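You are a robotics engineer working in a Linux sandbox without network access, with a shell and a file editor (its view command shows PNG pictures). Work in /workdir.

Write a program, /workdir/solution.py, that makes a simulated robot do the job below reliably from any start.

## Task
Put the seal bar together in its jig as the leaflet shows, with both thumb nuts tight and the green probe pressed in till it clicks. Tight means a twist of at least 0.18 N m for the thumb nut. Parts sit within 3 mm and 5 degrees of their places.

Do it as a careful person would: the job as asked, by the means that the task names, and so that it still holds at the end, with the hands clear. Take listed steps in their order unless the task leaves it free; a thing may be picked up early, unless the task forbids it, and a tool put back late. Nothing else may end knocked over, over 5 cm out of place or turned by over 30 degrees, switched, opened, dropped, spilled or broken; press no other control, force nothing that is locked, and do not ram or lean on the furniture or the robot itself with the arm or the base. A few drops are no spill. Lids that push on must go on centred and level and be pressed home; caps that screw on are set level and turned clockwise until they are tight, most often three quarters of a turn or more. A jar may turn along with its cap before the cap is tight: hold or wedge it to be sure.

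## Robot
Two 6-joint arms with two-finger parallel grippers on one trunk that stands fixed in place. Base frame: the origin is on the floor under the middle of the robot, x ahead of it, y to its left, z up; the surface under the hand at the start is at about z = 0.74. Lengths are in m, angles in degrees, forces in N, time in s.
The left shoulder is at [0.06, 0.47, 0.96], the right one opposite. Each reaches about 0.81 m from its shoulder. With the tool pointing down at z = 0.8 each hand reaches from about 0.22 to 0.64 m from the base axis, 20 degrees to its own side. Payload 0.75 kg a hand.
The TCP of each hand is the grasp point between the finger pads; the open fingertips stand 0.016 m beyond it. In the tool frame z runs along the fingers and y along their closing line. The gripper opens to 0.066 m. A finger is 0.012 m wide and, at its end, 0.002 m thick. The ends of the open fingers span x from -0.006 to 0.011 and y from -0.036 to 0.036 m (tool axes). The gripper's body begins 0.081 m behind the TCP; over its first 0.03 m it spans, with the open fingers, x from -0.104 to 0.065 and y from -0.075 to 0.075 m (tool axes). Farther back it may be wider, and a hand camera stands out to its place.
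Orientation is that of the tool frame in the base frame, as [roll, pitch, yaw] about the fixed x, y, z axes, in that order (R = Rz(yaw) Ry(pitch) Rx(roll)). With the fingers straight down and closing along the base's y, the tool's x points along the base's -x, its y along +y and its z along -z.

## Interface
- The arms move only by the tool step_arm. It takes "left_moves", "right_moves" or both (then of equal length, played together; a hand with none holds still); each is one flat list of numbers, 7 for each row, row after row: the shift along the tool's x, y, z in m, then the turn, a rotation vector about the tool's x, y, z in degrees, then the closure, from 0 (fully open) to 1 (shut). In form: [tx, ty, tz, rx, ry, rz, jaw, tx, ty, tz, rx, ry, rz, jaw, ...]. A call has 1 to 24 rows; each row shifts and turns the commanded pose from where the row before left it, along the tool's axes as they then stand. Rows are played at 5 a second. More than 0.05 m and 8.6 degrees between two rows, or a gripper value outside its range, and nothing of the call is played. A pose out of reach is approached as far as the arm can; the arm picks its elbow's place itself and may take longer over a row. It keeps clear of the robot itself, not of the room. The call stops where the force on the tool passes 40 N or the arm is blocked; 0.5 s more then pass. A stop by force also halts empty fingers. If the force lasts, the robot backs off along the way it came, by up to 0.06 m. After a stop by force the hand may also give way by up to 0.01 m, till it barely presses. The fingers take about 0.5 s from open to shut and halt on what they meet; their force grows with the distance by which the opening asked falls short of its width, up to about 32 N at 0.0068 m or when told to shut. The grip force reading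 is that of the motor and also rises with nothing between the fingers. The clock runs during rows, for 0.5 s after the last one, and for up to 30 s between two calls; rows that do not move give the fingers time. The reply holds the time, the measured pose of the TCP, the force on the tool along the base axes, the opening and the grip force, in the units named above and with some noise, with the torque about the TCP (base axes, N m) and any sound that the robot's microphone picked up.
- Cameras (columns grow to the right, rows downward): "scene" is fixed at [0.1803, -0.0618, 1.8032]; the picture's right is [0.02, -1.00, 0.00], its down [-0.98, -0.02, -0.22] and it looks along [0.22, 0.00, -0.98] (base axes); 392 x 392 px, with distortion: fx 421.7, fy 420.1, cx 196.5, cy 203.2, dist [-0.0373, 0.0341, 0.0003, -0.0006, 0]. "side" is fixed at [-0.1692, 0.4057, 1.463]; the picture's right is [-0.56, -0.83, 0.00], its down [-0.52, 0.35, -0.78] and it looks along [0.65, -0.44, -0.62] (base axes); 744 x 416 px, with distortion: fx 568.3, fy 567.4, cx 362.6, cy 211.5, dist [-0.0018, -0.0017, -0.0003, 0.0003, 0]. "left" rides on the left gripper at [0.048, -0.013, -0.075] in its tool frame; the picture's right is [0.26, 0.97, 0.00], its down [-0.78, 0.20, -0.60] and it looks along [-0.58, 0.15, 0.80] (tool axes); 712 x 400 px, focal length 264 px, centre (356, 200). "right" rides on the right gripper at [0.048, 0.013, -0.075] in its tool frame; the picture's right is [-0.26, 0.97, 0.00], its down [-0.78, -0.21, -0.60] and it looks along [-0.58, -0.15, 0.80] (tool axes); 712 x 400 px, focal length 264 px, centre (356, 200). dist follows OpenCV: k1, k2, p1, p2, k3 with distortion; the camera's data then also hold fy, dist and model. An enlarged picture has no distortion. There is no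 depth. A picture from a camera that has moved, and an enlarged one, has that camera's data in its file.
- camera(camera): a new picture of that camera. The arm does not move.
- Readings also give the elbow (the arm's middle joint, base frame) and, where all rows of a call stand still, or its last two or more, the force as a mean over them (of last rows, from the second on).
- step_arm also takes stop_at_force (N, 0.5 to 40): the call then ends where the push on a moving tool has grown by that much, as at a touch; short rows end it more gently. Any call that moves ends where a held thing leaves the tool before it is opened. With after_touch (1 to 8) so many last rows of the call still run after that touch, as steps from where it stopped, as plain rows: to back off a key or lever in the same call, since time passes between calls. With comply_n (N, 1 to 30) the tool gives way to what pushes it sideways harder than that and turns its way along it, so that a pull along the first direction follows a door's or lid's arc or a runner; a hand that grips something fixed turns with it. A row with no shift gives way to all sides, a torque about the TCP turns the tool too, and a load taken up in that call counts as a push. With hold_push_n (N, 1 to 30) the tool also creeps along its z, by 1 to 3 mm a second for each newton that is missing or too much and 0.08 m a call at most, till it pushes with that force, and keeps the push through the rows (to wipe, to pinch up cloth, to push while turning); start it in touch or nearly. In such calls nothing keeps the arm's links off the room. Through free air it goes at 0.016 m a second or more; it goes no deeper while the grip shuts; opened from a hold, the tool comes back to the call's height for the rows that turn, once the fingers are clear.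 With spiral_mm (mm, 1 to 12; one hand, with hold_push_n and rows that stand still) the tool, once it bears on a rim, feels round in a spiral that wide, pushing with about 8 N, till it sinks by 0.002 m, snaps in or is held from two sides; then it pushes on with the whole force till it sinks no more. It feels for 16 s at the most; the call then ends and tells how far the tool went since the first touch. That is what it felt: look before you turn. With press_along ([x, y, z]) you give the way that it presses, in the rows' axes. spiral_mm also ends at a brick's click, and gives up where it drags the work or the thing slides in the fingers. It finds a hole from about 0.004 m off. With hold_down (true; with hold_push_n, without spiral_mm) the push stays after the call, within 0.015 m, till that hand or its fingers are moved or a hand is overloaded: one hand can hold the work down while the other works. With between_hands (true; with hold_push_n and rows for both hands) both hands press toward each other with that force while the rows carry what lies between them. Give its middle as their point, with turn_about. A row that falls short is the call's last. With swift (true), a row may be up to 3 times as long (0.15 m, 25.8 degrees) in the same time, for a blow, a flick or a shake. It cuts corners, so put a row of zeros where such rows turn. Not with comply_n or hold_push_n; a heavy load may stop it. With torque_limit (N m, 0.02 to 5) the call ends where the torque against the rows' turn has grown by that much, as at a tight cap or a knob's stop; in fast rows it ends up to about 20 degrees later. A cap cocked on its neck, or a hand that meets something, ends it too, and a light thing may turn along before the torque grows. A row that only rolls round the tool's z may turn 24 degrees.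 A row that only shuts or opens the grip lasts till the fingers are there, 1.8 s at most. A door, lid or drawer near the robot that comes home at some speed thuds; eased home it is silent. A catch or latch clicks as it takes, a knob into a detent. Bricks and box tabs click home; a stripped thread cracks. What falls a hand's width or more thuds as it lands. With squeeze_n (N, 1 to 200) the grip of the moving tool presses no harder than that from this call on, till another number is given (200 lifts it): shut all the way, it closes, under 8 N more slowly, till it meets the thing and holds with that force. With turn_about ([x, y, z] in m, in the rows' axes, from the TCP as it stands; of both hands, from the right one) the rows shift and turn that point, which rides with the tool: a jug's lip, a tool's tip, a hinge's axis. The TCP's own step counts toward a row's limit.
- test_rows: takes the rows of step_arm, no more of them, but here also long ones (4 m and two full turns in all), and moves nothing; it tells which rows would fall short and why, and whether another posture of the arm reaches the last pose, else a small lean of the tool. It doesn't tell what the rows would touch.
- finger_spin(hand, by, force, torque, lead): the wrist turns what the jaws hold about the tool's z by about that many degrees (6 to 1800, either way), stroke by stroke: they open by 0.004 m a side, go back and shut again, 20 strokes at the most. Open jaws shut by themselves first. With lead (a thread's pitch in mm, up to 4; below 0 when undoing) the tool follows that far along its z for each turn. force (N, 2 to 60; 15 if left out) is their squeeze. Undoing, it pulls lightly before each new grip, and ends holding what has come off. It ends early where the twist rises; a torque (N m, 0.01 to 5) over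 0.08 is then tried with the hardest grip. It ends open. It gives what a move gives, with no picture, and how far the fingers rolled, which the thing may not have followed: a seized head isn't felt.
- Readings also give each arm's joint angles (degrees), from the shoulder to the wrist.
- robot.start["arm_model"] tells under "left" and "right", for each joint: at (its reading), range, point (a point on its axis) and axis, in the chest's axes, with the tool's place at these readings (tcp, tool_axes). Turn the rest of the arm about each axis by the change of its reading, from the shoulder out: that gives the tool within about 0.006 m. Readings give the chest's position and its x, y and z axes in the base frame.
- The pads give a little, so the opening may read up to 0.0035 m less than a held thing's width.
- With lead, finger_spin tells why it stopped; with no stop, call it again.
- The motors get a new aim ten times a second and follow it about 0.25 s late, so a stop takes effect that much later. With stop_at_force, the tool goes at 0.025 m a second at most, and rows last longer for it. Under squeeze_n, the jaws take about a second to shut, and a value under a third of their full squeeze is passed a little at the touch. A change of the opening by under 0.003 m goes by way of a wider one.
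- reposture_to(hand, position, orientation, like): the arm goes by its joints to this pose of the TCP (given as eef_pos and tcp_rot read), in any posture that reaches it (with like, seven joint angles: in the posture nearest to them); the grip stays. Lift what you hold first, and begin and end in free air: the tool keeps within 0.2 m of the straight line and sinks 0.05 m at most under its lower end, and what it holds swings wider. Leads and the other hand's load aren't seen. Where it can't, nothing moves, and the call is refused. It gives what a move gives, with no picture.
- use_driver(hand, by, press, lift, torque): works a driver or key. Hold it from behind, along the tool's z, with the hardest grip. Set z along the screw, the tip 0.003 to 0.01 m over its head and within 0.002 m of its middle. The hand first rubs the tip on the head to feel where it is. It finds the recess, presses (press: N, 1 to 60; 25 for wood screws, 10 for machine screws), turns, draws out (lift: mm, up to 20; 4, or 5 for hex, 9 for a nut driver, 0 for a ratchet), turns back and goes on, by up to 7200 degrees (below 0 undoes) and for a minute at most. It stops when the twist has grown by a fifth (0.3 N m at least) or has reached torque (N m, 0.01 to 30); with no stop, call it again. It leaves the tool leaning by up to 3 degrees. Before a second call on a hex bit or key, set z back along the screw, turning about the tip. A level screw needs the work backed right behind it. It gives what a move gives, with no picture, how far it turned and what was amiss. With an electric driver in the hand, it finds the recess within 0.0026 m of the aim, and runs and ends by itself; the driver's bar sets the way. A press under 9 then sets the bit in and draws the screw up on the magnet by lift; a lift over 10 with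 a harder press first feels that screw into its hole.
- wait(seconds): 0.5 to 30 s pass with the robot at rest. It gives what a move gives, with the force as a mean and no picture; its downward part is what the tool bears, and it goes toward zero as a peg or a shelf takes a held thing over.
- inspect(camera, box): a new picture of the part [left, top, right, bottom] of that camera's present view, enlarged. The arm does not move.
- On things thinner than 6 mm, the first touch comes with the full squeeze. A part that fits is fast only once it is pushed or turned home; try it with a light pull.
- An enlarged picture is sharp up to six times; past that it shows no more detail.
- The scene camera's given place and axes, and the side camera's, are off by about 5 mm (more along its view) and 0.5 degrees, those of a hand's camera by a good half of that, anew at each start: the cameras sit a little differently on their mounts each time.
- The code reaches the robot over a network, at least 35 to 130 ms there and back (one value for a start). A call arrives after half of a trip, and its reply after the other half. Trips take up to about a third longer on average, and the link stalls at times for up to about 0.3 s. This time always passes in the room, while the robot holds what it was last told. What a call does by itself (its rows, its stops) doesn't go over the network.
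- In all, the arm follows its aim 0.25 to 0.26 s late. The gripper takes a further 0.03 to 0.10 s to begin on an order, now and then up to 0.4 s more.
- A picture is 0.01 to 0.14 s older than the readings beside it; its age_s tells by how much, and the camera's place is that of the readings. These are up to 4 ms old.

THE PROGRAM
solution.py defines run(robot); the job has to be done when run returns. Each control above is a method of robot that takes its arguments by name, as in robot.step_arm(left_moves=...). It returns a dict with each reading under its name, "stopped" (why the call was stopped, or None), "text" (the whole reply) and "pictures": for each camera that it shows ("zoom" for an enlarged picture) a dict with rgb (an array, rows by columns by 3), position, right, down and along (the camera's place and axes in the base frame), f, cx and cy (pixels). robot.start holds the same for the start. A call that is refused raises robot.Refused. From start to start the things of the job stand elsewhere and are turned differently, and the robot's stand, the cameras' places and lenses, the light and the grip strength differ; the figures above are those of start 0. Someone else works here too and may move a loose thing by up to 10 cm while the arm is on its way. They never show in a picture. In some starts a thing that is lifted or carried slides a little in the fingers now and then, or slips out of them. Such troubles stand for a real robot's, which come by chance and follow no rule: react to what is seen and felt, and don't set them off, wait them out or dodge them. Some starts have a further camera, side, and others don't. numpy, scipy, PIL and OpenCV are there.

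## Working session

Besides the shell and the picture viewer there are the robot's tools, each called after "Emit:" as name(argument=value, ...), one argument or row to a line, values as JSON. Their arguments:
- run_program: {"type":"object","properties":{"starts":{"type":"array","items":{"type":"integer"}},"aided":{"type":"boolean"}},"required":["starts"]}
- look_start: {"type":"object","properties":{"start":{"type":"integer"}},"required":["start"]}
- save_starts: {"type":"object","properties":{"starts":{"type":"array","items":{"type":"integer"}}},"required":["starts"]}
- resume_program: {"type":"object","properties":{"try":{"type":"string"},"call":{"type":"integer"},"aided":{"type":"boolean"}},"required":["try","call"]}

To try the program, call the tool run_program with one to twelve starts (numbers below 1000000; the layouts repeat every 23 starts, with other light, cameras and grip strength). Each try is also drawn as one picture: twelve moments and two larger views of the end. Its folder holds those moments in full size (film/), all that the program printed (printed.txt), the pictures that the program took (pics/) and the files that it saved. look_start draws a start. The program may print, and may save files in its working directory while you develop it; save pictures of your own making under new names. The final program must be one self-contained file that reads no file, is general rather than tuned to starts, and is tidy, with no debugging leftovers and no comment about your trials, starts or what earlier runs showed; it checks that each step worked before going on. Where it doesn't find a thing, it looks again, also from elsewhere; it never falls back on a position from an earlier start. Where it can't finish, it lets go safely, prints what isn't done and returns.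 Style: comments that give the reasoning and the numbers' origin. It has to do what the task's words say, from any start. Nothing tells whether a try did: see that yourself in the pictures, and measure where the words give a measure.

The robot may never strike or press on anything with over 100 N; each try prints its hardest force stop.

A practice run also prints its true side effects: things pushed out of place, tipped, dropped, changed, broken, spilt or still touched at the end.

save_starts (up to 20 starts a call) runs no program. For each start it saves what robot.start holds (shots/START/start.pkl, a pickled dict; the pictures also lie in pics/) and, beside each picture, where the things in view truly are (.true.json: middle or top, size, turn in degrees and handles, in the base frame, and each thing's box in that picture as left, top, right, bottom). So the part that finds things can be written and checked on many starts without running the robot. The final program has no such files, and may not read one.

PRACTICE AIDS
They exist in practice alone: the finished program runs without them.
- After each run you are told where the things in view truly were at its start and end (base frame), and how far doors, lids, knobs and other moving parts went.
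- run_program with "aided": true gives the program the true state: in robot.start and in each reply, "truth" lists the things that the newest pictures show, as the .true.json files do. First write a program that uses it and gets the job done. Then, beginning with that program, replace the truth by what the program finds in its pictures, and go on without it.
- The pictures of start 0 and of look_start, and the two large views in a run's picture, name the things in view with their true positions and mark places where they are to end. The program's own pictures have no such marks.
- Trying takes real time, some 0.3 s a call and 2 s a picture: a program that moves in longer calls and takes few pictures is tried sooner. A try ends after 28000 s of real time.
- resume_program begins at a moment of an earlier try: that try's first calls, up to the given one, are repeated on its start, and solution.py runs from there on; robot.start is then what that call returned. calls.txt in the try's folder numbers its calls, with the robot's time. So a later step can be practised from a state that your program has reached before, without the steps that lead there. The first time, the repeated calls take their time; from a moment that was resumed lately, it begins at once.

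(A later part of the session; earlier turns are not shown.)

View /workdir/v/leaf.png

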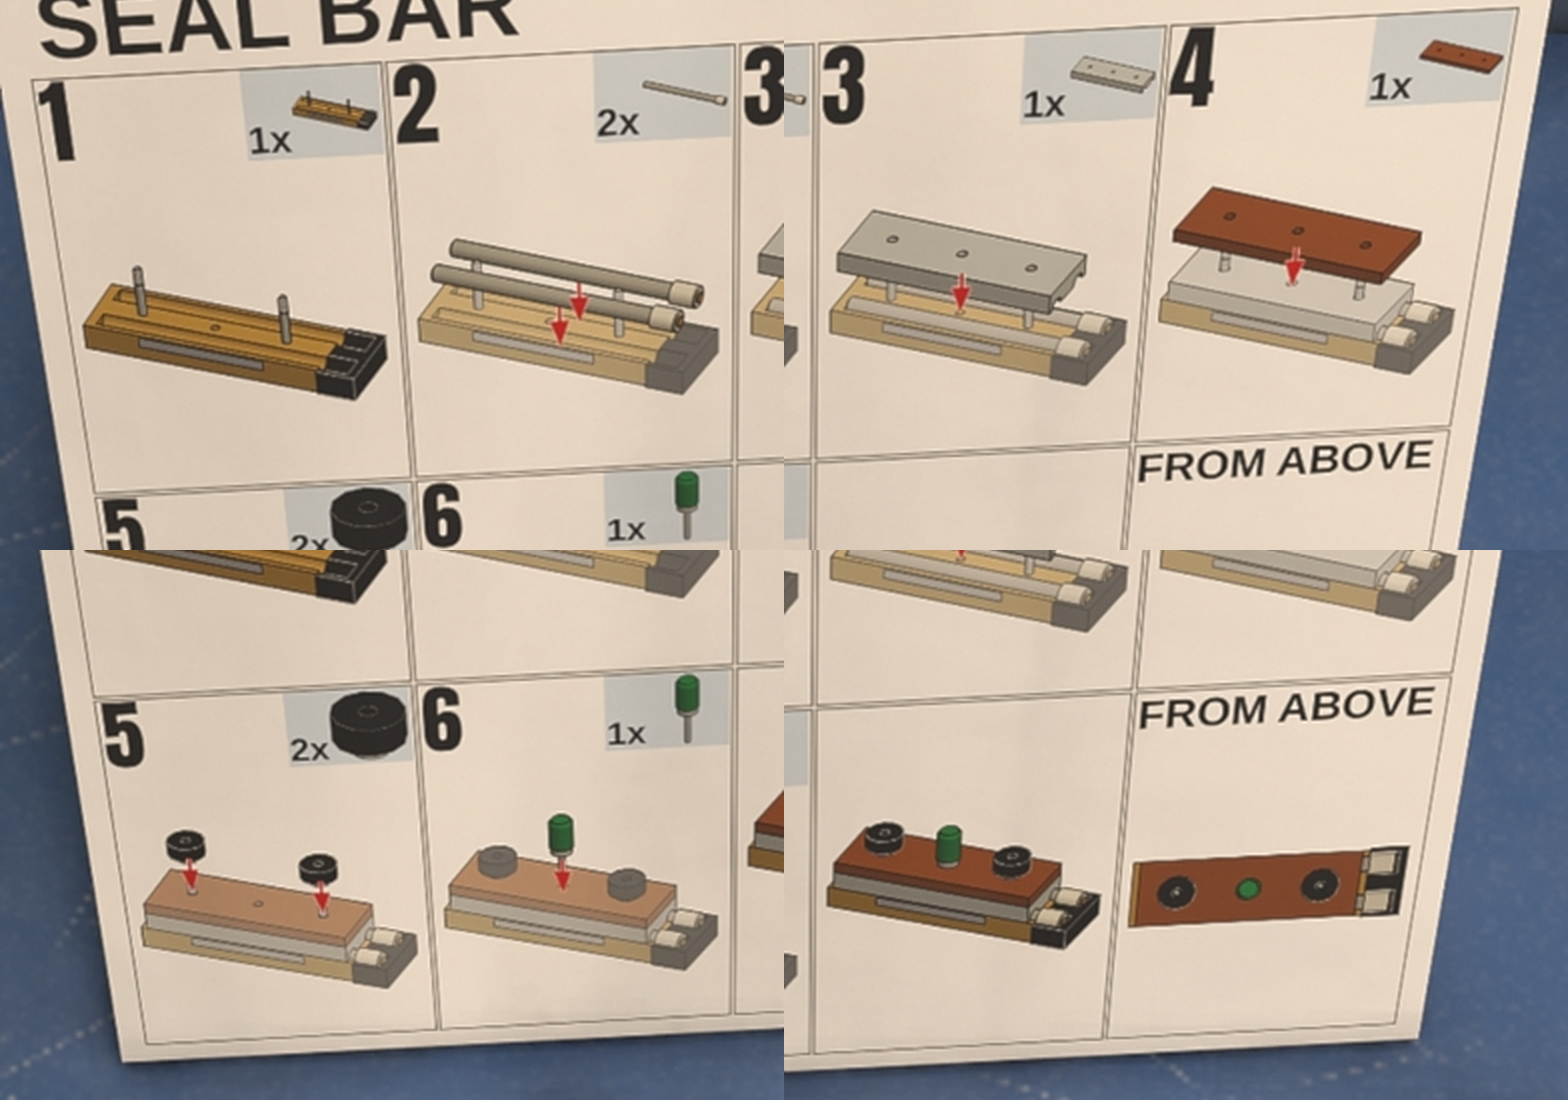

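View /workdir/v/side.png

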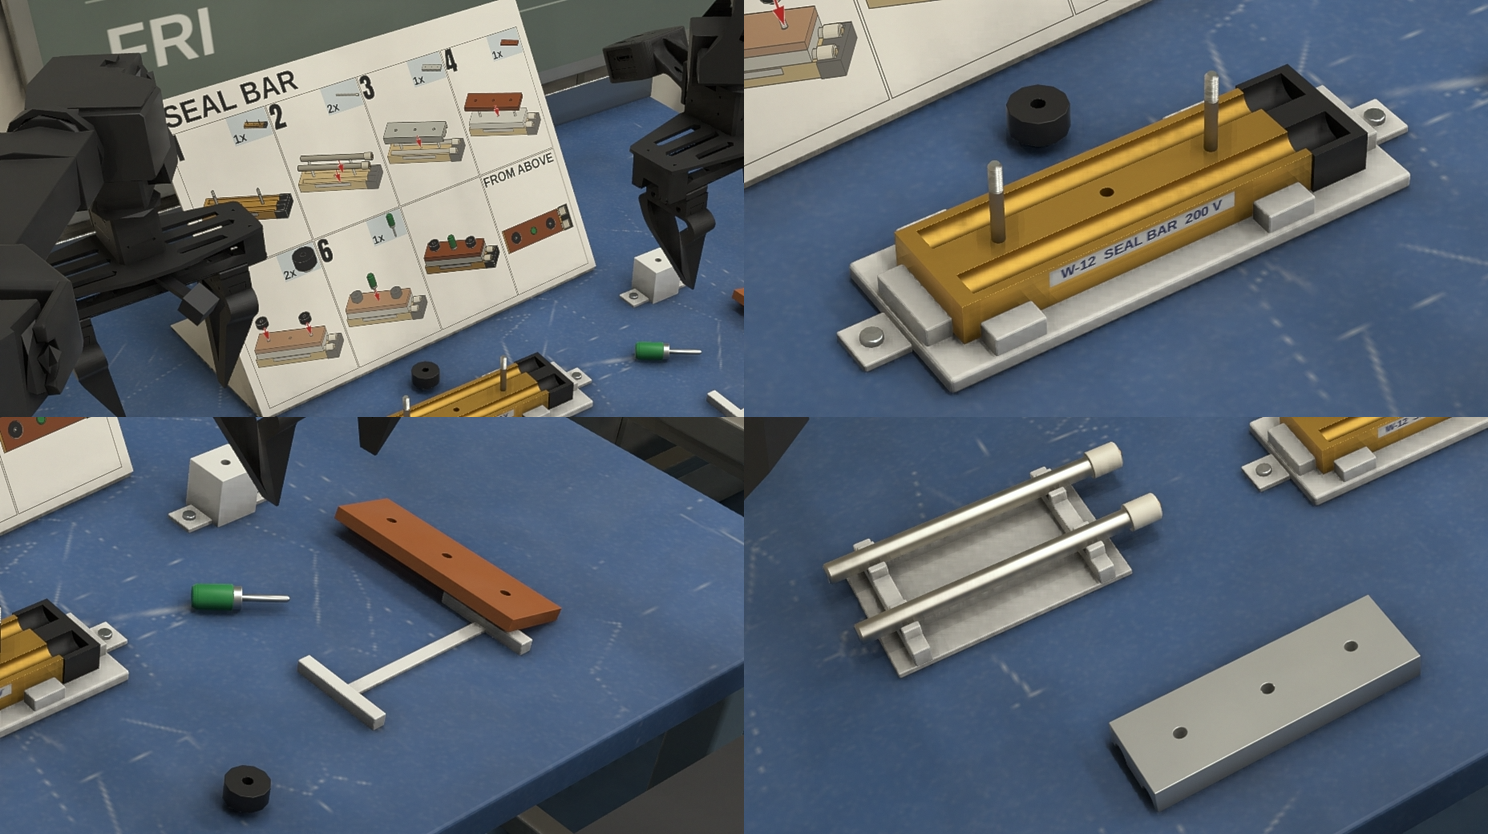

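View /workdir/runs/002_start0/film.png

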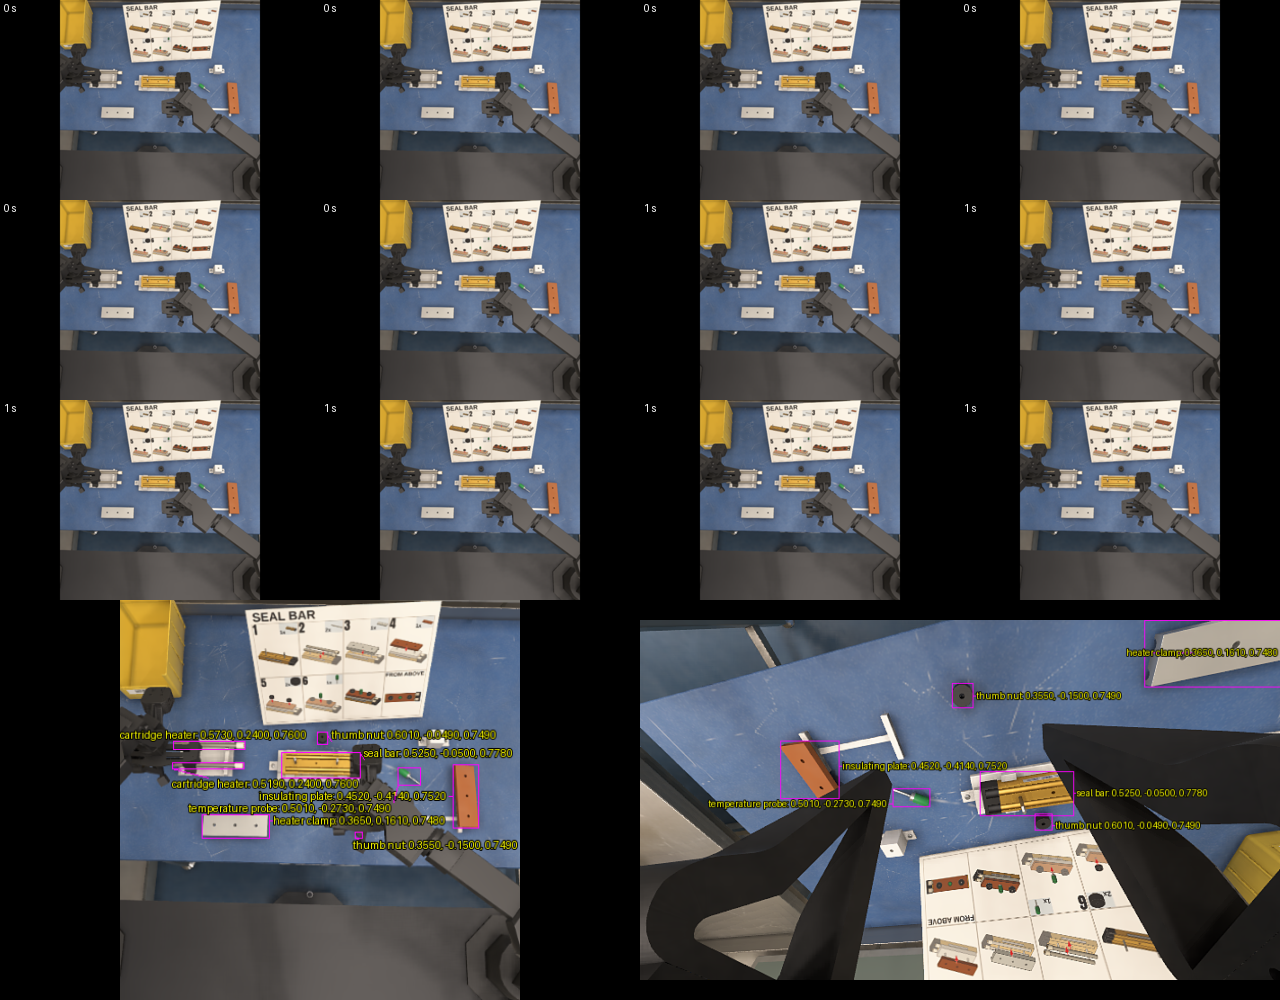

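```bash
cd /workdir; python3 -c "
import json,pickle,numpy as np
from PIL import Image
for s in range(20):
    d=pickle.load(open(f'shots/{s}/start.pkl','rb'))
    T={}
    for c in d['pictures']:
        for t in json.load(open(f'shots/{s}/pics/000_{c}.true.json'))['things']:
            T[(t['name'],tuple(t['centre']))]=t
    print('---',s,list(d['pictures']),d['left_eef_pos'],d['right_eef_pos'],d['pictures']['scene']['position'],d['pictures']['scene']['rgb'].shape, d['pictures']['scene']['f'],d['pictures']['left']['rgb'].shape,d['pictures']['left']['f'])
    for k in sorted(T):
        t=T[k];print('  ',t['name'],t['centre'],t['size'],t['yaw'],t['tilt'],t['foot_top_z'])
"
```

```text
--- 0 ['scene', 'right', 'left', 'side'] [0.4374, 0.2399, 0.9845] [0.3253, -0.1369, 1.0099] [ 0.1803 -0.0618  1.8032] (392, 392, 3) 421.7 (400, 712, 3) 264.1
   cartridge heater [0.519, 0.24, 0.76] [0.182, 0.017, 0.017] -90.0 11 [0.75, 0.77]
   cartridge heater [0.573, 0.24, 0.76] [0.182, 0.017, 0.017] -90.0 11 [0.75, 0.77]
   heater clamp [0.365, 0.161, 0.748] [0.16, 0.054, 0.016] 90.0 0 [0.74, 0.756]
   insulating plate [0.452, -0.414, 0.752] [0.16, 0.054, 0.01] 1.0 15 [0.74, 0.763]
   seal bar [0.525, -0.05, 0.778] [0.198, 0.058, 0.059] -90.0 0 [0.748, 0.807]
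   temperature probe [0.501, -0.273, 0.749] [0.018, 0.018, 0.066] 144.0 90 [0.74, 0.758]
   thumb nut [0.355, -0.15, 0.749] [0.028, 0.028, 0.019] 122.0 0 [0.74, 0.759]
   thumb nut [0.601, -0.049, 0.749] [0.028, 0.028, 0.019] 179.0 0 [0.74, 0.759]
--- 1 ['scene', 'right', 'left', 'side'] [0.3271, 0.134, 0.9966] [0.2635, -0.1193, 1.0826] [ 0.5944 -0.0725  1.8239] (392, 392, 3) 433.6 (400, 712, 3) 264.1
   cartridge heater [0.569, 0.29, 0.76] [0.182, 0.017, 0.017] -90.0 11 [0.75, 0.77]
   cartridge heater [0.623, 0.29, 0.76] [0.182, 0.017, 0.017] -90.0 11 [0.75, 0.77]
   heater clamp [0.443, 0.107, 0.748] [0.16, 0.054, 0.016] 111.0 0 [0.74, 0.756]
   insulating plate [0.441, -0.333, 0.754] [0.16, 0.054, 0.01] -106.0 4 [0.743, 0.766]
   seal bar [0.575, 0.0, 0.778] [0.198, 0.058, 0.059] -90.0 0 [0.748, 0.807]
   temperature probe [0.492, -0.113, 0.749] [0.018, 0.018, 0.066] -143.0 90 [0.74, 0.758]
   thumb nut [0.411, -0.133, 0.749] [0.028, 0.028, 0.019] -170.0 0 [0.74, 0.759]
   thumb nut [0.563, -0.249, 0.749] [0.028, 0.028, 0.019] -174.0 0 [0.74, 0.759]
--- 2 ['scene', 'right', 'left', 'side'] [0.3984, 0.2846, 1.0137] [0.3508, -0.0079, 0.9571] [ 0.1519 -0.1149  1.7746] (392, 392, 3) 324.4 (400, 712, 3) 264.1
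   cartridge heater [0.469, 0.39, 0.76] [0.182, 0.017, 0.017] -90.0 11 [0.75, 0.77]
   cartridge heater [0.523, 0.39, 0.76] [0.182, 0.017, 0.017] -90.0 11 [0.75, 0.77]
   heater clamp [0.319, 0.432, 0.748] [0.16, 0.054, 0.016] 112.0 0 [0.74, 0.756]
   insulating plate [0.33, -0.113, 0.755] [0.16, 0.054, 0.01] -112.0 0 [0.75, 0.76]
   leaflet [0.707, 0.022, 0.873] [0.42, 0.193, 0.265] -83.0 0 [0.74, 1.005]
   seal bar [0.475, 0.1, 0.778] [0.198, 0.058, 0.059] -90.0 0 [0.748, 0.807]
   temperature probe [0.343, 0.01, 0.749] [0.018, 0.018, 0.066] 105.0 90 [0.74, 0.758]
   thumb nut [0.352, 0.171, 0.749] [0.028, 0.028, 0.019] -125.0 0 [0.74, 0.759]
   thumb nut [0.456, -0.272, 0.749] [0.028, 0.028, 0.019] -155.0 0 [0.74, 0.759]
--- 3 ['scene', 'right', 'left', 'side'] [0.3194, 0.1518, 1.038] [0.3366, -0.1035, 0.9838] [ 0.0758 -0.0788  2.1042] (392, 392, 3) 515.3 (400, 712, 3) 264.1
   cartridge heater [0.469, 0.24, 0.76] [0.182, 0.017, 0.017] -90.0 11 [0.75, 0.77]
   cartridge heater [0.523, 0.24, 0.76] [0.182, 0.017, 0.017] -90.0 11 [0.75, 0.77]
   heater clamp [0.296, 0.067, 0.748] [0.16, 0.054, 0.016] -101.0 0 [0.74, 0.756]
   insulating plate [0.356, -0.207, 0.745] [0.16, 0.054, 0.01] 172.0 0 [0.74, 0.75]
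   leaflet [0.739, -0.058, 0.873] [0.42, 0.193, 0.265] -80.0 0 [0.74, 1.005]
   seal bar [0.475, -0.05, 0.778] [0.198, 0.058, 0.059] -90.0 0 [0.748, 0.807]
   temperature probe [0.528, -0.074, 0.749] [0.018, 0.018, 0.066] 180.0 90 [0.74, 0.758]
   thumb nut [0.436, -0.355, 0.749] [0.028, 0.028, 0.019] -40.0 0 [0.74, 0.759]
   thumb nut [0.571, -0.134, 0.749] [0.028, 0.028, 0.019] 71.0 0 [0.74, 0.759]
--- 4 ['scene', 'right', 'left', 'side'] [0.325, 0.1382, 0.9938] [0.3285, -0.1294, 1.016] [ 0.38   -0.3265  1.7757] (392, 392, 3) 338.3 (400, 712, 3) 264.1
   cartridge heater [0.519, 0.24, 0.76] [0.182, 0.017, 0.017] -90.0 11 [0.75, 0.77]
   cartridge heater [0.573, 0.24, 0.76] [0.182, 0.017, 0.017] -90.0 11 [0.75, 0.77]
   heater clamp [0.35, 0.162, 0.748] [0.16, 0.054, 0.016] -80.0 0 [0.74, 0.756]
   insulating plate [0.48, -0.418, 0.751] [0.16, 0.054, 0.01] -176.0 12 [0.74, 0.761]
   seal bar [0.525, -0.05, 0.778] [0.198, 0.058, 0.059] -90.0 0 [0.748, 0.807]
   temperature probe [0.379, -0.191, 0.749] [0.018, 0.018, 0.066] 56.0 90 [0.74, 0.758]
   thumb nut [0.421, -0.086, 0.749] [0.028, 0.028, 0.019] 31.0 0 [0.74, 0.759]
   thumb nut [0.722, -0.305, 0.749] [0.028, 0.028, 0.019] -131.0 0 [0.74, 0.759]
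--- 5 ['scene', 'right', 'left', 'side'] [0.2604, 0.1275, 1.0804] [0.3091, -0.1712, 1.0792] [0.1358 0.1539 1.7746] (392, 392, 3) 424.5 (400, 712, 3) 264.1
   cartridge heater [0.569, 0.24, 0.76] [0.182, 0.017, 0.017] -90.0 11 [0.75, 0.77]
   cartridge heater [0.623, 0.24, 0.76] [0.182, 0.017, 0.017] -90.0 11 [0.75, 0.77]
   heater clamp [0.425, 0.166, 0.748] [0.16, 0.054, 0.016] -134.0 0 [0.74, 0.756]
   insulating plate [0.435, -0.252, 0.754] [0.16, 0.054, 0.01] -119.0 6 [0.74, 0.769]
   seal bar [0.575, -0.05, 0.778] [0.198, 0.058, 0.059] -90.0 0 [0.748, 0.807]
   temperature probe [0.539, -0.297, 0.749] [0.018, 0.018, 0.066] -148.0 90 [0.74, 0.758]
   thumb nut [0.405, -0.125, 0.749] [0.028, 0.028, 0.019] -6.0 0 [0.74, 0.759]
   thumb nut [0.672, -0.418, 0.749] [0.028, 0.028, 0.019] 179.0 0 [0.74, 0.759]
--- 6 ['scene', 'right', 'left', 'side'] [0.3396, 0.2453, 1.0899] [0.2748, -0.0884, 1.0807] [ 0.2152 -0.241   1.7253] (392, 392, 3) 383.3 (400, 712, 3) 264.1
   cartridge heater [0.419, 0.34, 0.76] [0.182, 0.017, 0.017] -90.0 11 [0.75, 0.77]
   cartridge heater [0.473, 0.34, 0.76] [0.182, 0.017, 0.017] -90.0 11 [0.75, 0.77]
   heater clamp [0.26, 0.112, 0.748] [0.16, 0.054, 0.016] 94.0 0 [0.74, 0.756]
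   insulating plate [0.315, -0.107, 0.751] [0.16, 0.054, 0.01] 74.0 4 [0.74, 0.762]
   seal bar [0.425, 0.05, 0.778] [0.198, 0.058, 0.059] -90.0 0 [0.748, 0.807]
   temperature probe [0.395, -0.261, 0.749] [0.018, 0.018, 0.066] 117.0 90 [0.74, 0.758]
   thumb nut [0.443, -0.162, 0.749] [0.028, 0.028, 0.019] -35.0 0 [0.74, 0.759]
   thumb nut [0.53, 0.119, 0.749] [0.028, 0.028, 0.019] 64.0 0 [0.74, 0.759]
--- 7 ['scene', 'right', 'left', 'side'] [0.3174, 0.1571, 1.0431] [0.3337, -0.1149, 1.0011] [-0.0238 -0.1545  2.0539] (392, 392, 3) 515.3 (400, 712, 3) 264.1
   cartridge heater [0.519, 0.24, 0.76] [0.182, 0.017, 0.017] -90.0 11 [0.75, 0.77]
   cartridge heater [0.573, 0.24, 0.76] [0.182, 0.017, 0.017] -90.0 11 [0.75, 0.77]
   heater clamp [0.378, 0.092, 0.748] [0.16, 0.054, 0.016] 145.0 0 [0.74, 0.756]
   insulating plate [0.383, -0.255, 0.754] [0.16, 0.054, 0.01] 22.0 10 [0.74, 0.769]
   seal bar [0.525, -0.05, 0.778] [0.198, 0.058, 0.059] -90.0 0 [0.748, 0.807]
   temperature probe [0.611, -0.044, 0.749] [0.018, 0.018, 0.066] 135.0 90 [0.737, 0.761]
   thumb nut [0.502, -0.321, 0.749] [0.028, 0.028, 0.019] 119.0 0 [0.74, 0.759]
   thumb nut [0.559, -0.249, 0.749] [0.028, 0.028, 0.019] -136.0 0 [0.74, 0.759]
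--- 8 ['scene', 'right', 'left', 'side'] [0.284, 0.0575, 1.085] [0.3653, -0.202, 1.0364] [0.2253 0.0821 1.7562] (392, 392, 3) 339.1 (400, 712, 3) 264.1
   cartridge heater [0.569, 0.29, 0.76] [0.182, 0.017, 0.017] -90.0 11 [0.75, 0.77]
   cartridge heater [0.623, 0.29, 0.76] [0.182, 0.017, 0.017] -90.0 11 [0.75, 0.77]
   heater clamp [0.425, -0.051, 0.748] [0.16, 0.054, 0.016] -47.0 0 [0.74, 0.756]
   insulating plate [0.382, -0.236, 0.745] [0.16, 0.054, 0.01] 100.0 0 [0.74, 0.75]
   seal bar [0.575, 0.0, 0.778] [0.198, 0.058, 0.059] -90.0 0 [0.748, 0.807]
   temperature probe [0.521, -0.306, 0.749] [0.018, 0.018, 0.066] 26.0 90 [0.74, 0.758]
   thumb nut [0.668, -0.105, 0.749] [0.028, 0.028, 0.019] 74.0 0 [0.74, 0.759]
   thumb nut [0.698, -0.223, 0.749] [0.028, 0.028, 0.019] -28.0 0 [0.74, 0.759]
--- 9 ['scene', 'right', 'left', 'side'] [0.3805, 0.1725, 0.9823] [0.323, -0.1427, 1.0231] [0.5917 0.1493 1.744 ] (392, 392, 3) 345.0 (400, 712, 3) 264.1
   cartridge heater [0.519, 0.24, 0.76] [0.182, 0.017, 0.017] -90.0 11 [0.75, 0.77]
   cartridge heater [0.573, 0.24, 0.76] [0.182, 0.017, 0.017] -90.0 11 [0.75, 0.77]
   heater clamp [0.413, 0.249, 0.748] [0.16, 0.054, 0.016] 74.0 0 [0.74, 0.756]
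   insulating plate [0.386, -0.238, 0.751] [0.16, 0.054, 0.01] -178.0 12 [0.74, 0.761]
   seal bar [0.525, -0.05, 0.778] [0.198, 0.058, 0.059] -90.0 0 [0.748, 0.807]
   temperature probe [0.528, -0.287, 0.749] [0.018, 0.018, 0.066] -114.0 90 [0.74, 0.758]
   thumb nut [0.582, -0.186, 0.749] [0.028, 0.028, 0.019] -84.0 0 [0.74, 0.759]
   thumb nut [0.586, -0.118, 0.749] [0.028, 0.028, 0.019] 180.0 0 [0.74, 0.759]
--- 10 ['scene', 'right', 'left', 'side'] [0.3447, 0.2369, 1.0631] [0.3831, -0.6311, 0.9479] [ 0.1795 -0.2825  1.8961] (392, 392, 3) 400.3 (400, 712, 3) 264.1
   cartridge heater [0.519, 0.34, 0.76] [0.182, 0.017, 0.017] -90.0 11 [0.75, 0.77]
   cartridge heater [0.573, 0.34, 0.76] [0.182, 0.017, 0.017] -90.0 11 [0.75, 0.77]
   heater clamp [0.443, 0.356, 0.748] [0.16, 0.054, 0.016] -84.0 0 [0.74, 0.756]
   insulating plate [0.417, -0.087, 0.75] [0.16, 0.054, 0.01] -75.0 4 [0.74, 0.761]
   seal bar [0.525, 0.05, 0.778] [0.198, 0.058, 0.059] -90.0 0 [0.748, 0.807]
   small rusk box [0.39, -1.042, 0.817] [0.04, 0.048, 0.075] -88.0 0 [0.78, 0.855]
   small rusk box [0.392, -0.956, 0.817] [0.04, 0.048, 0.075] -93.0 0 [0.78, 0.855]
   small rusk box [0.474, -0.956, 0.817] [0.04, 0.048, 0.075] -89.0 0 [0.78, 0.855]
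   small rusk box [0.475, -1.039, 0.817] [0.04, 0.048, 0.075] -90.0 0 [0.78, 0.855]
   small rusk box [0.556, -0.958, 0.817] [0.04, 0.048, 0.075] -87.0 0 [0.78, 0.855]
   small rusk box [0.638, -0.956, 0.817] [0.04, 0.048, 0.075] -93.0 0 [0.78, 0.855]
   temperature probe [0.682, -0.208, 0.749] [0.018, 0.018, 0.066] -32.0 90 [0.74, 0.758]
   thumb nut [0.369, 0.22, 0.749] [0.028, 0.028, 0.019] 88.0 0 [0.74, 0.759]
   thumb nut [0.604, -0.104, 0.749] [0.028, 0.028, 0.019] -118.0 0 [0.74, 0.759]
--- 11 ['scene', 'right', 'left', 'side'] [0.3592, 0.2131, 1.0143] [0.2814, -0.0657, 1.0471] [0.0922 0.3858 2.0533] (392, 392, 3) 515.3 (400, 712, 3) 264.1
   cartridge heater [0.519, 0.29, 0.76] [0.182, 0.017, 0.017] -90.0 11 [0.75, 0.77]
   cartridge heater [0.573, 0.29, 0.76] [0.182, 0.017, 0.017] -90.0 11 [0.75, 0.77]
   heater clamp [0.385, 0.335, 0.748] [0.16, 0.054, 0.016] -100.0 0 [0.74, 0.756]
   insulating plate [0.368, -0.104, 0.745] [0.16, 0.054, 0.01] 88.0 0 [0.74, 0.75]
   seal bar [0.525, 0.0, 0.778] [0.198, 0.058, 0.059] -90.0 0 [0.748, 0.807]
   temperature probe [0.58, -0.146, 0.749] [0.018, 0.018, 0.066] -43.0 90 [0.74, 0.758]
   thumb nut [0.449, -0.104, 0.749] [0.028, 0.028, 0.019] 125.0 0 [0.74, 0.759]
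   thumb nut [0.59, 0.082, 0.749] [0.028, 0.028, 0.019] 152.0 0 [0.74, 0.759]
--- 12 ['scene', 'right', 'left', 'side'] [0.3341, 0.252, 1.012] [0.345, -0.0721, 1.0145] [0.4905 0.0117 1.8077] (392, 392, 3) 354.4 (400, 712, 3) 264.1
   cartridge heater [0.519, 0.34, 0.76] [0.182, 0.017, 0.017] -90.0 11 [0.75, 0.77]
   cartridge heater [0.573, 0.34, 0.76] [0.182, 0.017, 0.017] -90.0 11 [0.75, 0.77]
   heater clamp [0.397, 0.296, 0.748] [0.16, 0.054, 0.016] 69.0 0 [0.74, 0.756]
   insulating plate [0.372, -0.229, 0.755] [0.16, 0.054, 0.01] -114.0 0 [0.75, 0.76]
   seal bar [0.525, 0.05, 0.778] [0.198, 0.058, 0.059] -90.0 0 [0.748, 0.807]
   temperature probe [0.402, -0.018, 0.749] [0.018, 0.018, 0.066] 74.0 90 [0.74, 0.758]
   thumb nut [0.407, -0.072, 0.749] [0.028, 0.028, 0.019] -114.0 0 [0.74, 0.759]
   thumb nut [0.472, -0.298, 0.749] [0.028, 0.028, 0.019] -128.0 0 [0.74, 0.759]
--- 13 ['scene', 'right', 'left', 'side'] [0.3494, 0.2307, 1.082] [0.3313, -0.1217, 1.0223] [0.4838 0.0081 1.8494] (392, 392, 3) 320.5 (400, 712, 3) 264.1
   cartridge heater [0.519, 0.29, 0.76] [0.182, 0.017, 0.017] -90.0 11 [0.75, 0.77]
   cartridge heater [0.573, 0.29, 0.76] [0.182, 0.017, 0.017] -90.0 11 [0.75, 0.77]
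   heater clamp [0.406, 0.095, 0.748] [0.16, 0.054, 0.016] 90.0 0 [0.74, 0.756]
   insulating plate [0.32, -0.145, 0.745] [0.16, 0.054, 0.01] -87.0 0 [0.74, 0.75]
   seal bar [0.525, 0.0, 0.778] [0.198, 0.058, 0.059] -90.0 0 [0.748, 0.807]
   temperature probe [0.425, -0.094, 0.749] [0.018, 0.018, 0.066] 78.0 90 [0.74, 0.758]
   thumb nut [0.323, 0.05, 0.749] [0.028, 0.028, 0.019] -147.0 0 [0.74, 0.759]
   thumb nut [0.447, -0.025, 0.749] [0.028, 0.028, 0.019] 16.0 0 [0.74, 0.759]
--- 14 ['scene', 'right', 'left', 'side'] [0.3085, 0.1743, 1.0858] [0.3752, -0.1815, 0.9853] [ 0.3902 -0.1801  1.7921] (392, 392, 3) 385.8 (400, 712, 3) 264.1
   cartridge heater [0.519, 0.29, 0.76] [0.182, 0.017, 0.017] -90.0 11 [0.75, 0.77]
   cartridge heater [0.573, 0.29, 0.76] [0.182, 0.017, 0.017] -90.0 11 [0.75, 0.77]
   heater clamp [0.395, 0.201, 0.748] [0.16, 0.054, 0.016] 125.0 0 [0.74, 0.756]
   insulating plate [0.42, -0.077, 0.745] [0.16, 0.054, 0.01] -87.0 0 [0.74, 0.75]
   leaflet [0.733, -0.024, 0.873] [0.42, 0.193, 0.265] -86.0 0 [0.74, 1.005]
   seal bar [0.525, 0.0, 0.778] [0.198, 0.058, 0.059] -90.0 0 [0.748, 0.807]
   temperature probe [0.474, -0.219, 0.749] [0.018, 0.018, 0.066] 69.0 90 [0.74, 0.758]
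   thumb nut [0.324, -0.352, 0.749] [0.028, 0.028, 0.019] -103.0 0 [0.74, 0.759]
   thumb nut [0.573, -0.188, 0.749] [0.028, 0.028, 0.019] -59.0 0 [0.74, 0.759]
--- 15 ['scene', 'right', 'left', 'side'] [0.4225, 0.3525, 1.0274] [0.3755, -0.6468, 0.9899] [ 0.0766 -0.0924  2.274 ] (392, 392, 3) 515.3 (400, 712, 3) 264.1
   cartridge heater [0.569, 0.39, 0.76] [0.182, 0.017, 0.017] -90.0 11 [0.75, 0.77]
   cartridge heater [0.623, 0.39, 0.76] [0.182, 0.017, 0.017] -90.0 11 [0.75, 0.77]
   heater clamp [0.441, 0.336, 0.748] [0.16, 0.054, 0.016] -19.0 0 [0.74, 0.756]
   insulating plate [0.433, 0.032, 0.745] [0.16, 0.054, 0.01] -4.0 0 [0.74, 0.75]
   seal bar [0.575, 0.1, 0.778] [0.198, 0.058, 0.059] -90.0 0 [0.748, 0.807]
   small rusk box [0.44, -0.992, 0.817] [0.04, 0.048, 0.075] -88.0 0 [0.78, 0.855]
   small rusk box [0.442, -0.906, 0.817] [0.04, 0.048, 0.075] -93.0 0 [0.78, 0.855]
   small rusk box [0.524, -0.906, 0.817] [0.04, 0.048, 0.075] -89.0 0 [0.78, 0.855]
   small rusk box [0.606, -0.908, 0.817] [0.04, 0.048, 0.075] -87.0 0 [0.78, 0.855]
   small rusk box [0.608, -0.989, 0.817] [0.04, 0.048, 0.075] -90.0 0 [0.78, 0.855]
   small rusk box [0.688, -0.906, 0.817] [0.04, 0.048, 0.075] -93.0 0 [0.78, 0.855]
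   temperature probe [0.543, -0.151, 0.749] [0.018, 0.018, 0.066] 171.0 90 [0.74, 0.758]
   thumb nut [0.46, -0.056, 0.749] [0.028, 0.028, 0.019] 87.0 0 [0.74, 0.759]
   thumb nut [0.664, -0.096, 0.749] [0.028, 0.028, 0.019] 10.0 0 [0.74, 0.759]
--- 16 ['scene', 'right', 'left', 'side'] [0.4484, 0.3747, 1.0353] [0.3475, -0.053, 0.9575] [ 0.4782 -0.1761  1.8794] (392, 392, 3) 345.7 (400, 712, 3) 264.1
   cartridge heater [0.469, 0.34, 0.76] [0.182, 0.017, 0.017] -90.0 11 [0.75, 0.77]
   cartridge heater [0.523, 0.34, 0.76] [0.182, 0.017, 0.017] -90.0 11 [0.75, 0.77]
   heater clamp [0.363, 0.286, 0.748] [0.16, 0.054, 0.016] -100.0 0 [0.74, 0.756]
   insulating plate [0.594, -0.333, 0.745] [0.16, 0.054, 0.01] -141.0 0 [0.74, 0.75]
   leaflet [0.754, 0.082, 0.873] [0.42, 0.193, 0.265] -101.0 0 [0.74, 1.005]
   parts bin [0.775, 0.51, 0.802] [0.15, 0.235, 0.125] -87.0 0 [0.74, 0.865]
   seal bar [0.475, 0.05, 0.778] [0.198, 0.058, 0.059] -90.0 0 [0.748, 0.807]
   temperature probe [0.512, -0.133, 0.749] [0.018, 0.018, 0.066] 73.0 90 [0.74, 0.758]
   thumb nut [0.369, -0.054, 0.749] [0.028, 0.028, 0.019] 130.0 0 [0.74, 0.759]
   thumb nut [0.552, -0.191, 0.749] [0.028, 0.028, 0.019] -13.0 0 [0.74, 0.759]
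--- 17 ['scene', 'right', 'left', 'side'] [0.2744, 0.0924, 1.0533] [0.3559, -0.2188, 1.0645] [0.1032 0.0724 2.1222] (392, 392, 3) 515.3 (400, 712, 3) 264.1
   cartridge heater [0.519, 0.24, 0.76] [0.182, 0.017, 0.017] -90.0 11 [0.75, 0.77]
   cartridge heater [0.573, 0.24, 0.76] [0.182, 0.017, 0.017] -90.0 11 [0.75, 0.77]
   heater clamp [0.394, 0.19, 0.748] [0.16, 0.054, 0.016] -143.0 0 [0.74, 0.756]
   insulating plate [0.408, -0.272, 0.755] [0.16, 0.054, 0.01] -89.0 5 [0.743, 0.767]
   seal bar [0.525, -0.05, 0.778] [0.198, 0.058, 0.059] -90.0 0 [0.748, 0.807]
   temperature probe [0.538, -0.281, 0.749] [0.018, 0.018, 0.066] 164.0 90 [0.74, 0.758]
   thumb nut [0.442, -0.115, 0.749] [0.028, 0.028, 0.019] 25.0 0 [0.74, 0.759]
   thumb nut [0.55, -0.393, 0.749] [0.028, 0.028, 0.019] -14.0 0 [0.74, 0.759]
--- 18 ['scene', 'right', 'left', 'side'] [0.4148, 0.3102, 1.0617] [0.3462, -0.0654, 1.0] [ 0.1423 -0.084   1.7469] (392, 392, 3) 356.5 (400, 712, 3) 264.1
   cartridge heater [0.519, 0.34, 0.76] [0.182, 0.017, 0.017] -90.0 11 [0.75, 0.77]
   cartridge heater [0.573, 0.34, 0.76] [0.182, 0.017, 0.017] -90.0 11 [0.75, 0.77]
   heater clamp [0.358, 0.142, 0.748] [0.16, 0.054, 0.016] 75.0 0 [0.74, 0.756]
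   insulating plate [0.405, -0.094, 0.751] [0.16, 0.054, 0.01] 113.0 4 [0.74, 0.761]
   seal bar [0.525, 0.05, 0.778] [0.198, 0.058, 0.059] -90.0 0 [0.748, 0.807]
   temperature probe [0.622, 0.101, 0.749] [0.018, 0.018, 0.066] -96.0 90 [0.74, 0.758]
   thumb nut [0.497, -0.273, 0.749] [0.028, 0.028, 0.019] -177.0 0 [0.74, 0.759]
   thumb nut [0.571, -0.203, 0.749] [0.028, 0.028, 0.019] -88.0 0 [0.74, 0.759]
--- 19 ['scene', 'right', 'left', 'side'] [0.3866, 0.2413, 1.0316] [0.3916, -0.1398, 0.9584] [0.5905 0.0701 1.801 ] (392, 392, 3) 422.7 (400, 712, 3) 264.1
   cartridge heater [0.569, 0.34, 0.76] [0.182, 0.017, 0.017] -90.0 11 [0.75, 0.77]
   cartridge heater [0.623, 0.34, 0.76] [0.182, 0.017, 0.017] -90.0 11 [0.75, 0.77]
   heater clamp [0.432, 0.065, 0.748] [0.16, 0.054, 0.016] -50.0 0 [0.74, 0.756]
   insulating plate [0.422, -0.232, 0.755] [0.16, 0.054, 0.01] 98.0 0 [0.75, 0.76]
   leaflet [0.797, -0.038, 0.873] [0.42, 0.193, 0.265] -92.0 0 [0.74, 1.005]
   seal bar [0.575, 0.05, 0.778] [0.198, 0.058, 0.059] -90.0 0 [0.748, 0.807]
   temperature probe [0.484, -0.083, 0.749] [0.018, 0.018, 0.066] 30.0 90 [0.74, 0.758]
   thumb nut [0.342, -0.115, 0.749] [0.028, 0.028, 0.019] 10.0 0 [0.74, 0.759]
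   thumb nut [0.561, -0.167, 0.749] [0.028, 0.028, 0.019] -149.0 0 [0.74, 0.759]
```

```bash
cd /workdir; python3 -c "
import json,pickle,numpy as np
from PIL import Image,ImageDraw
for part in range(2):
  im=Image.new('RGB',(392*4,392*3))
  for i,s in enumerate(range(part*12,min(20,part*12+12))):
    d=pickle.load(open(f'shots/{s}/start.pkl','rb'))
    a=Image.fromarray(d['pictures']['scene']['rgb']); ImageDraw.Draw(a).text((5,375),str(s),fill='red')
    im.paste(a,((i%4)*392,(i//4)*392))
  im.save(f'v/scenes{part}.png')
"
```

```text
(no output)
```

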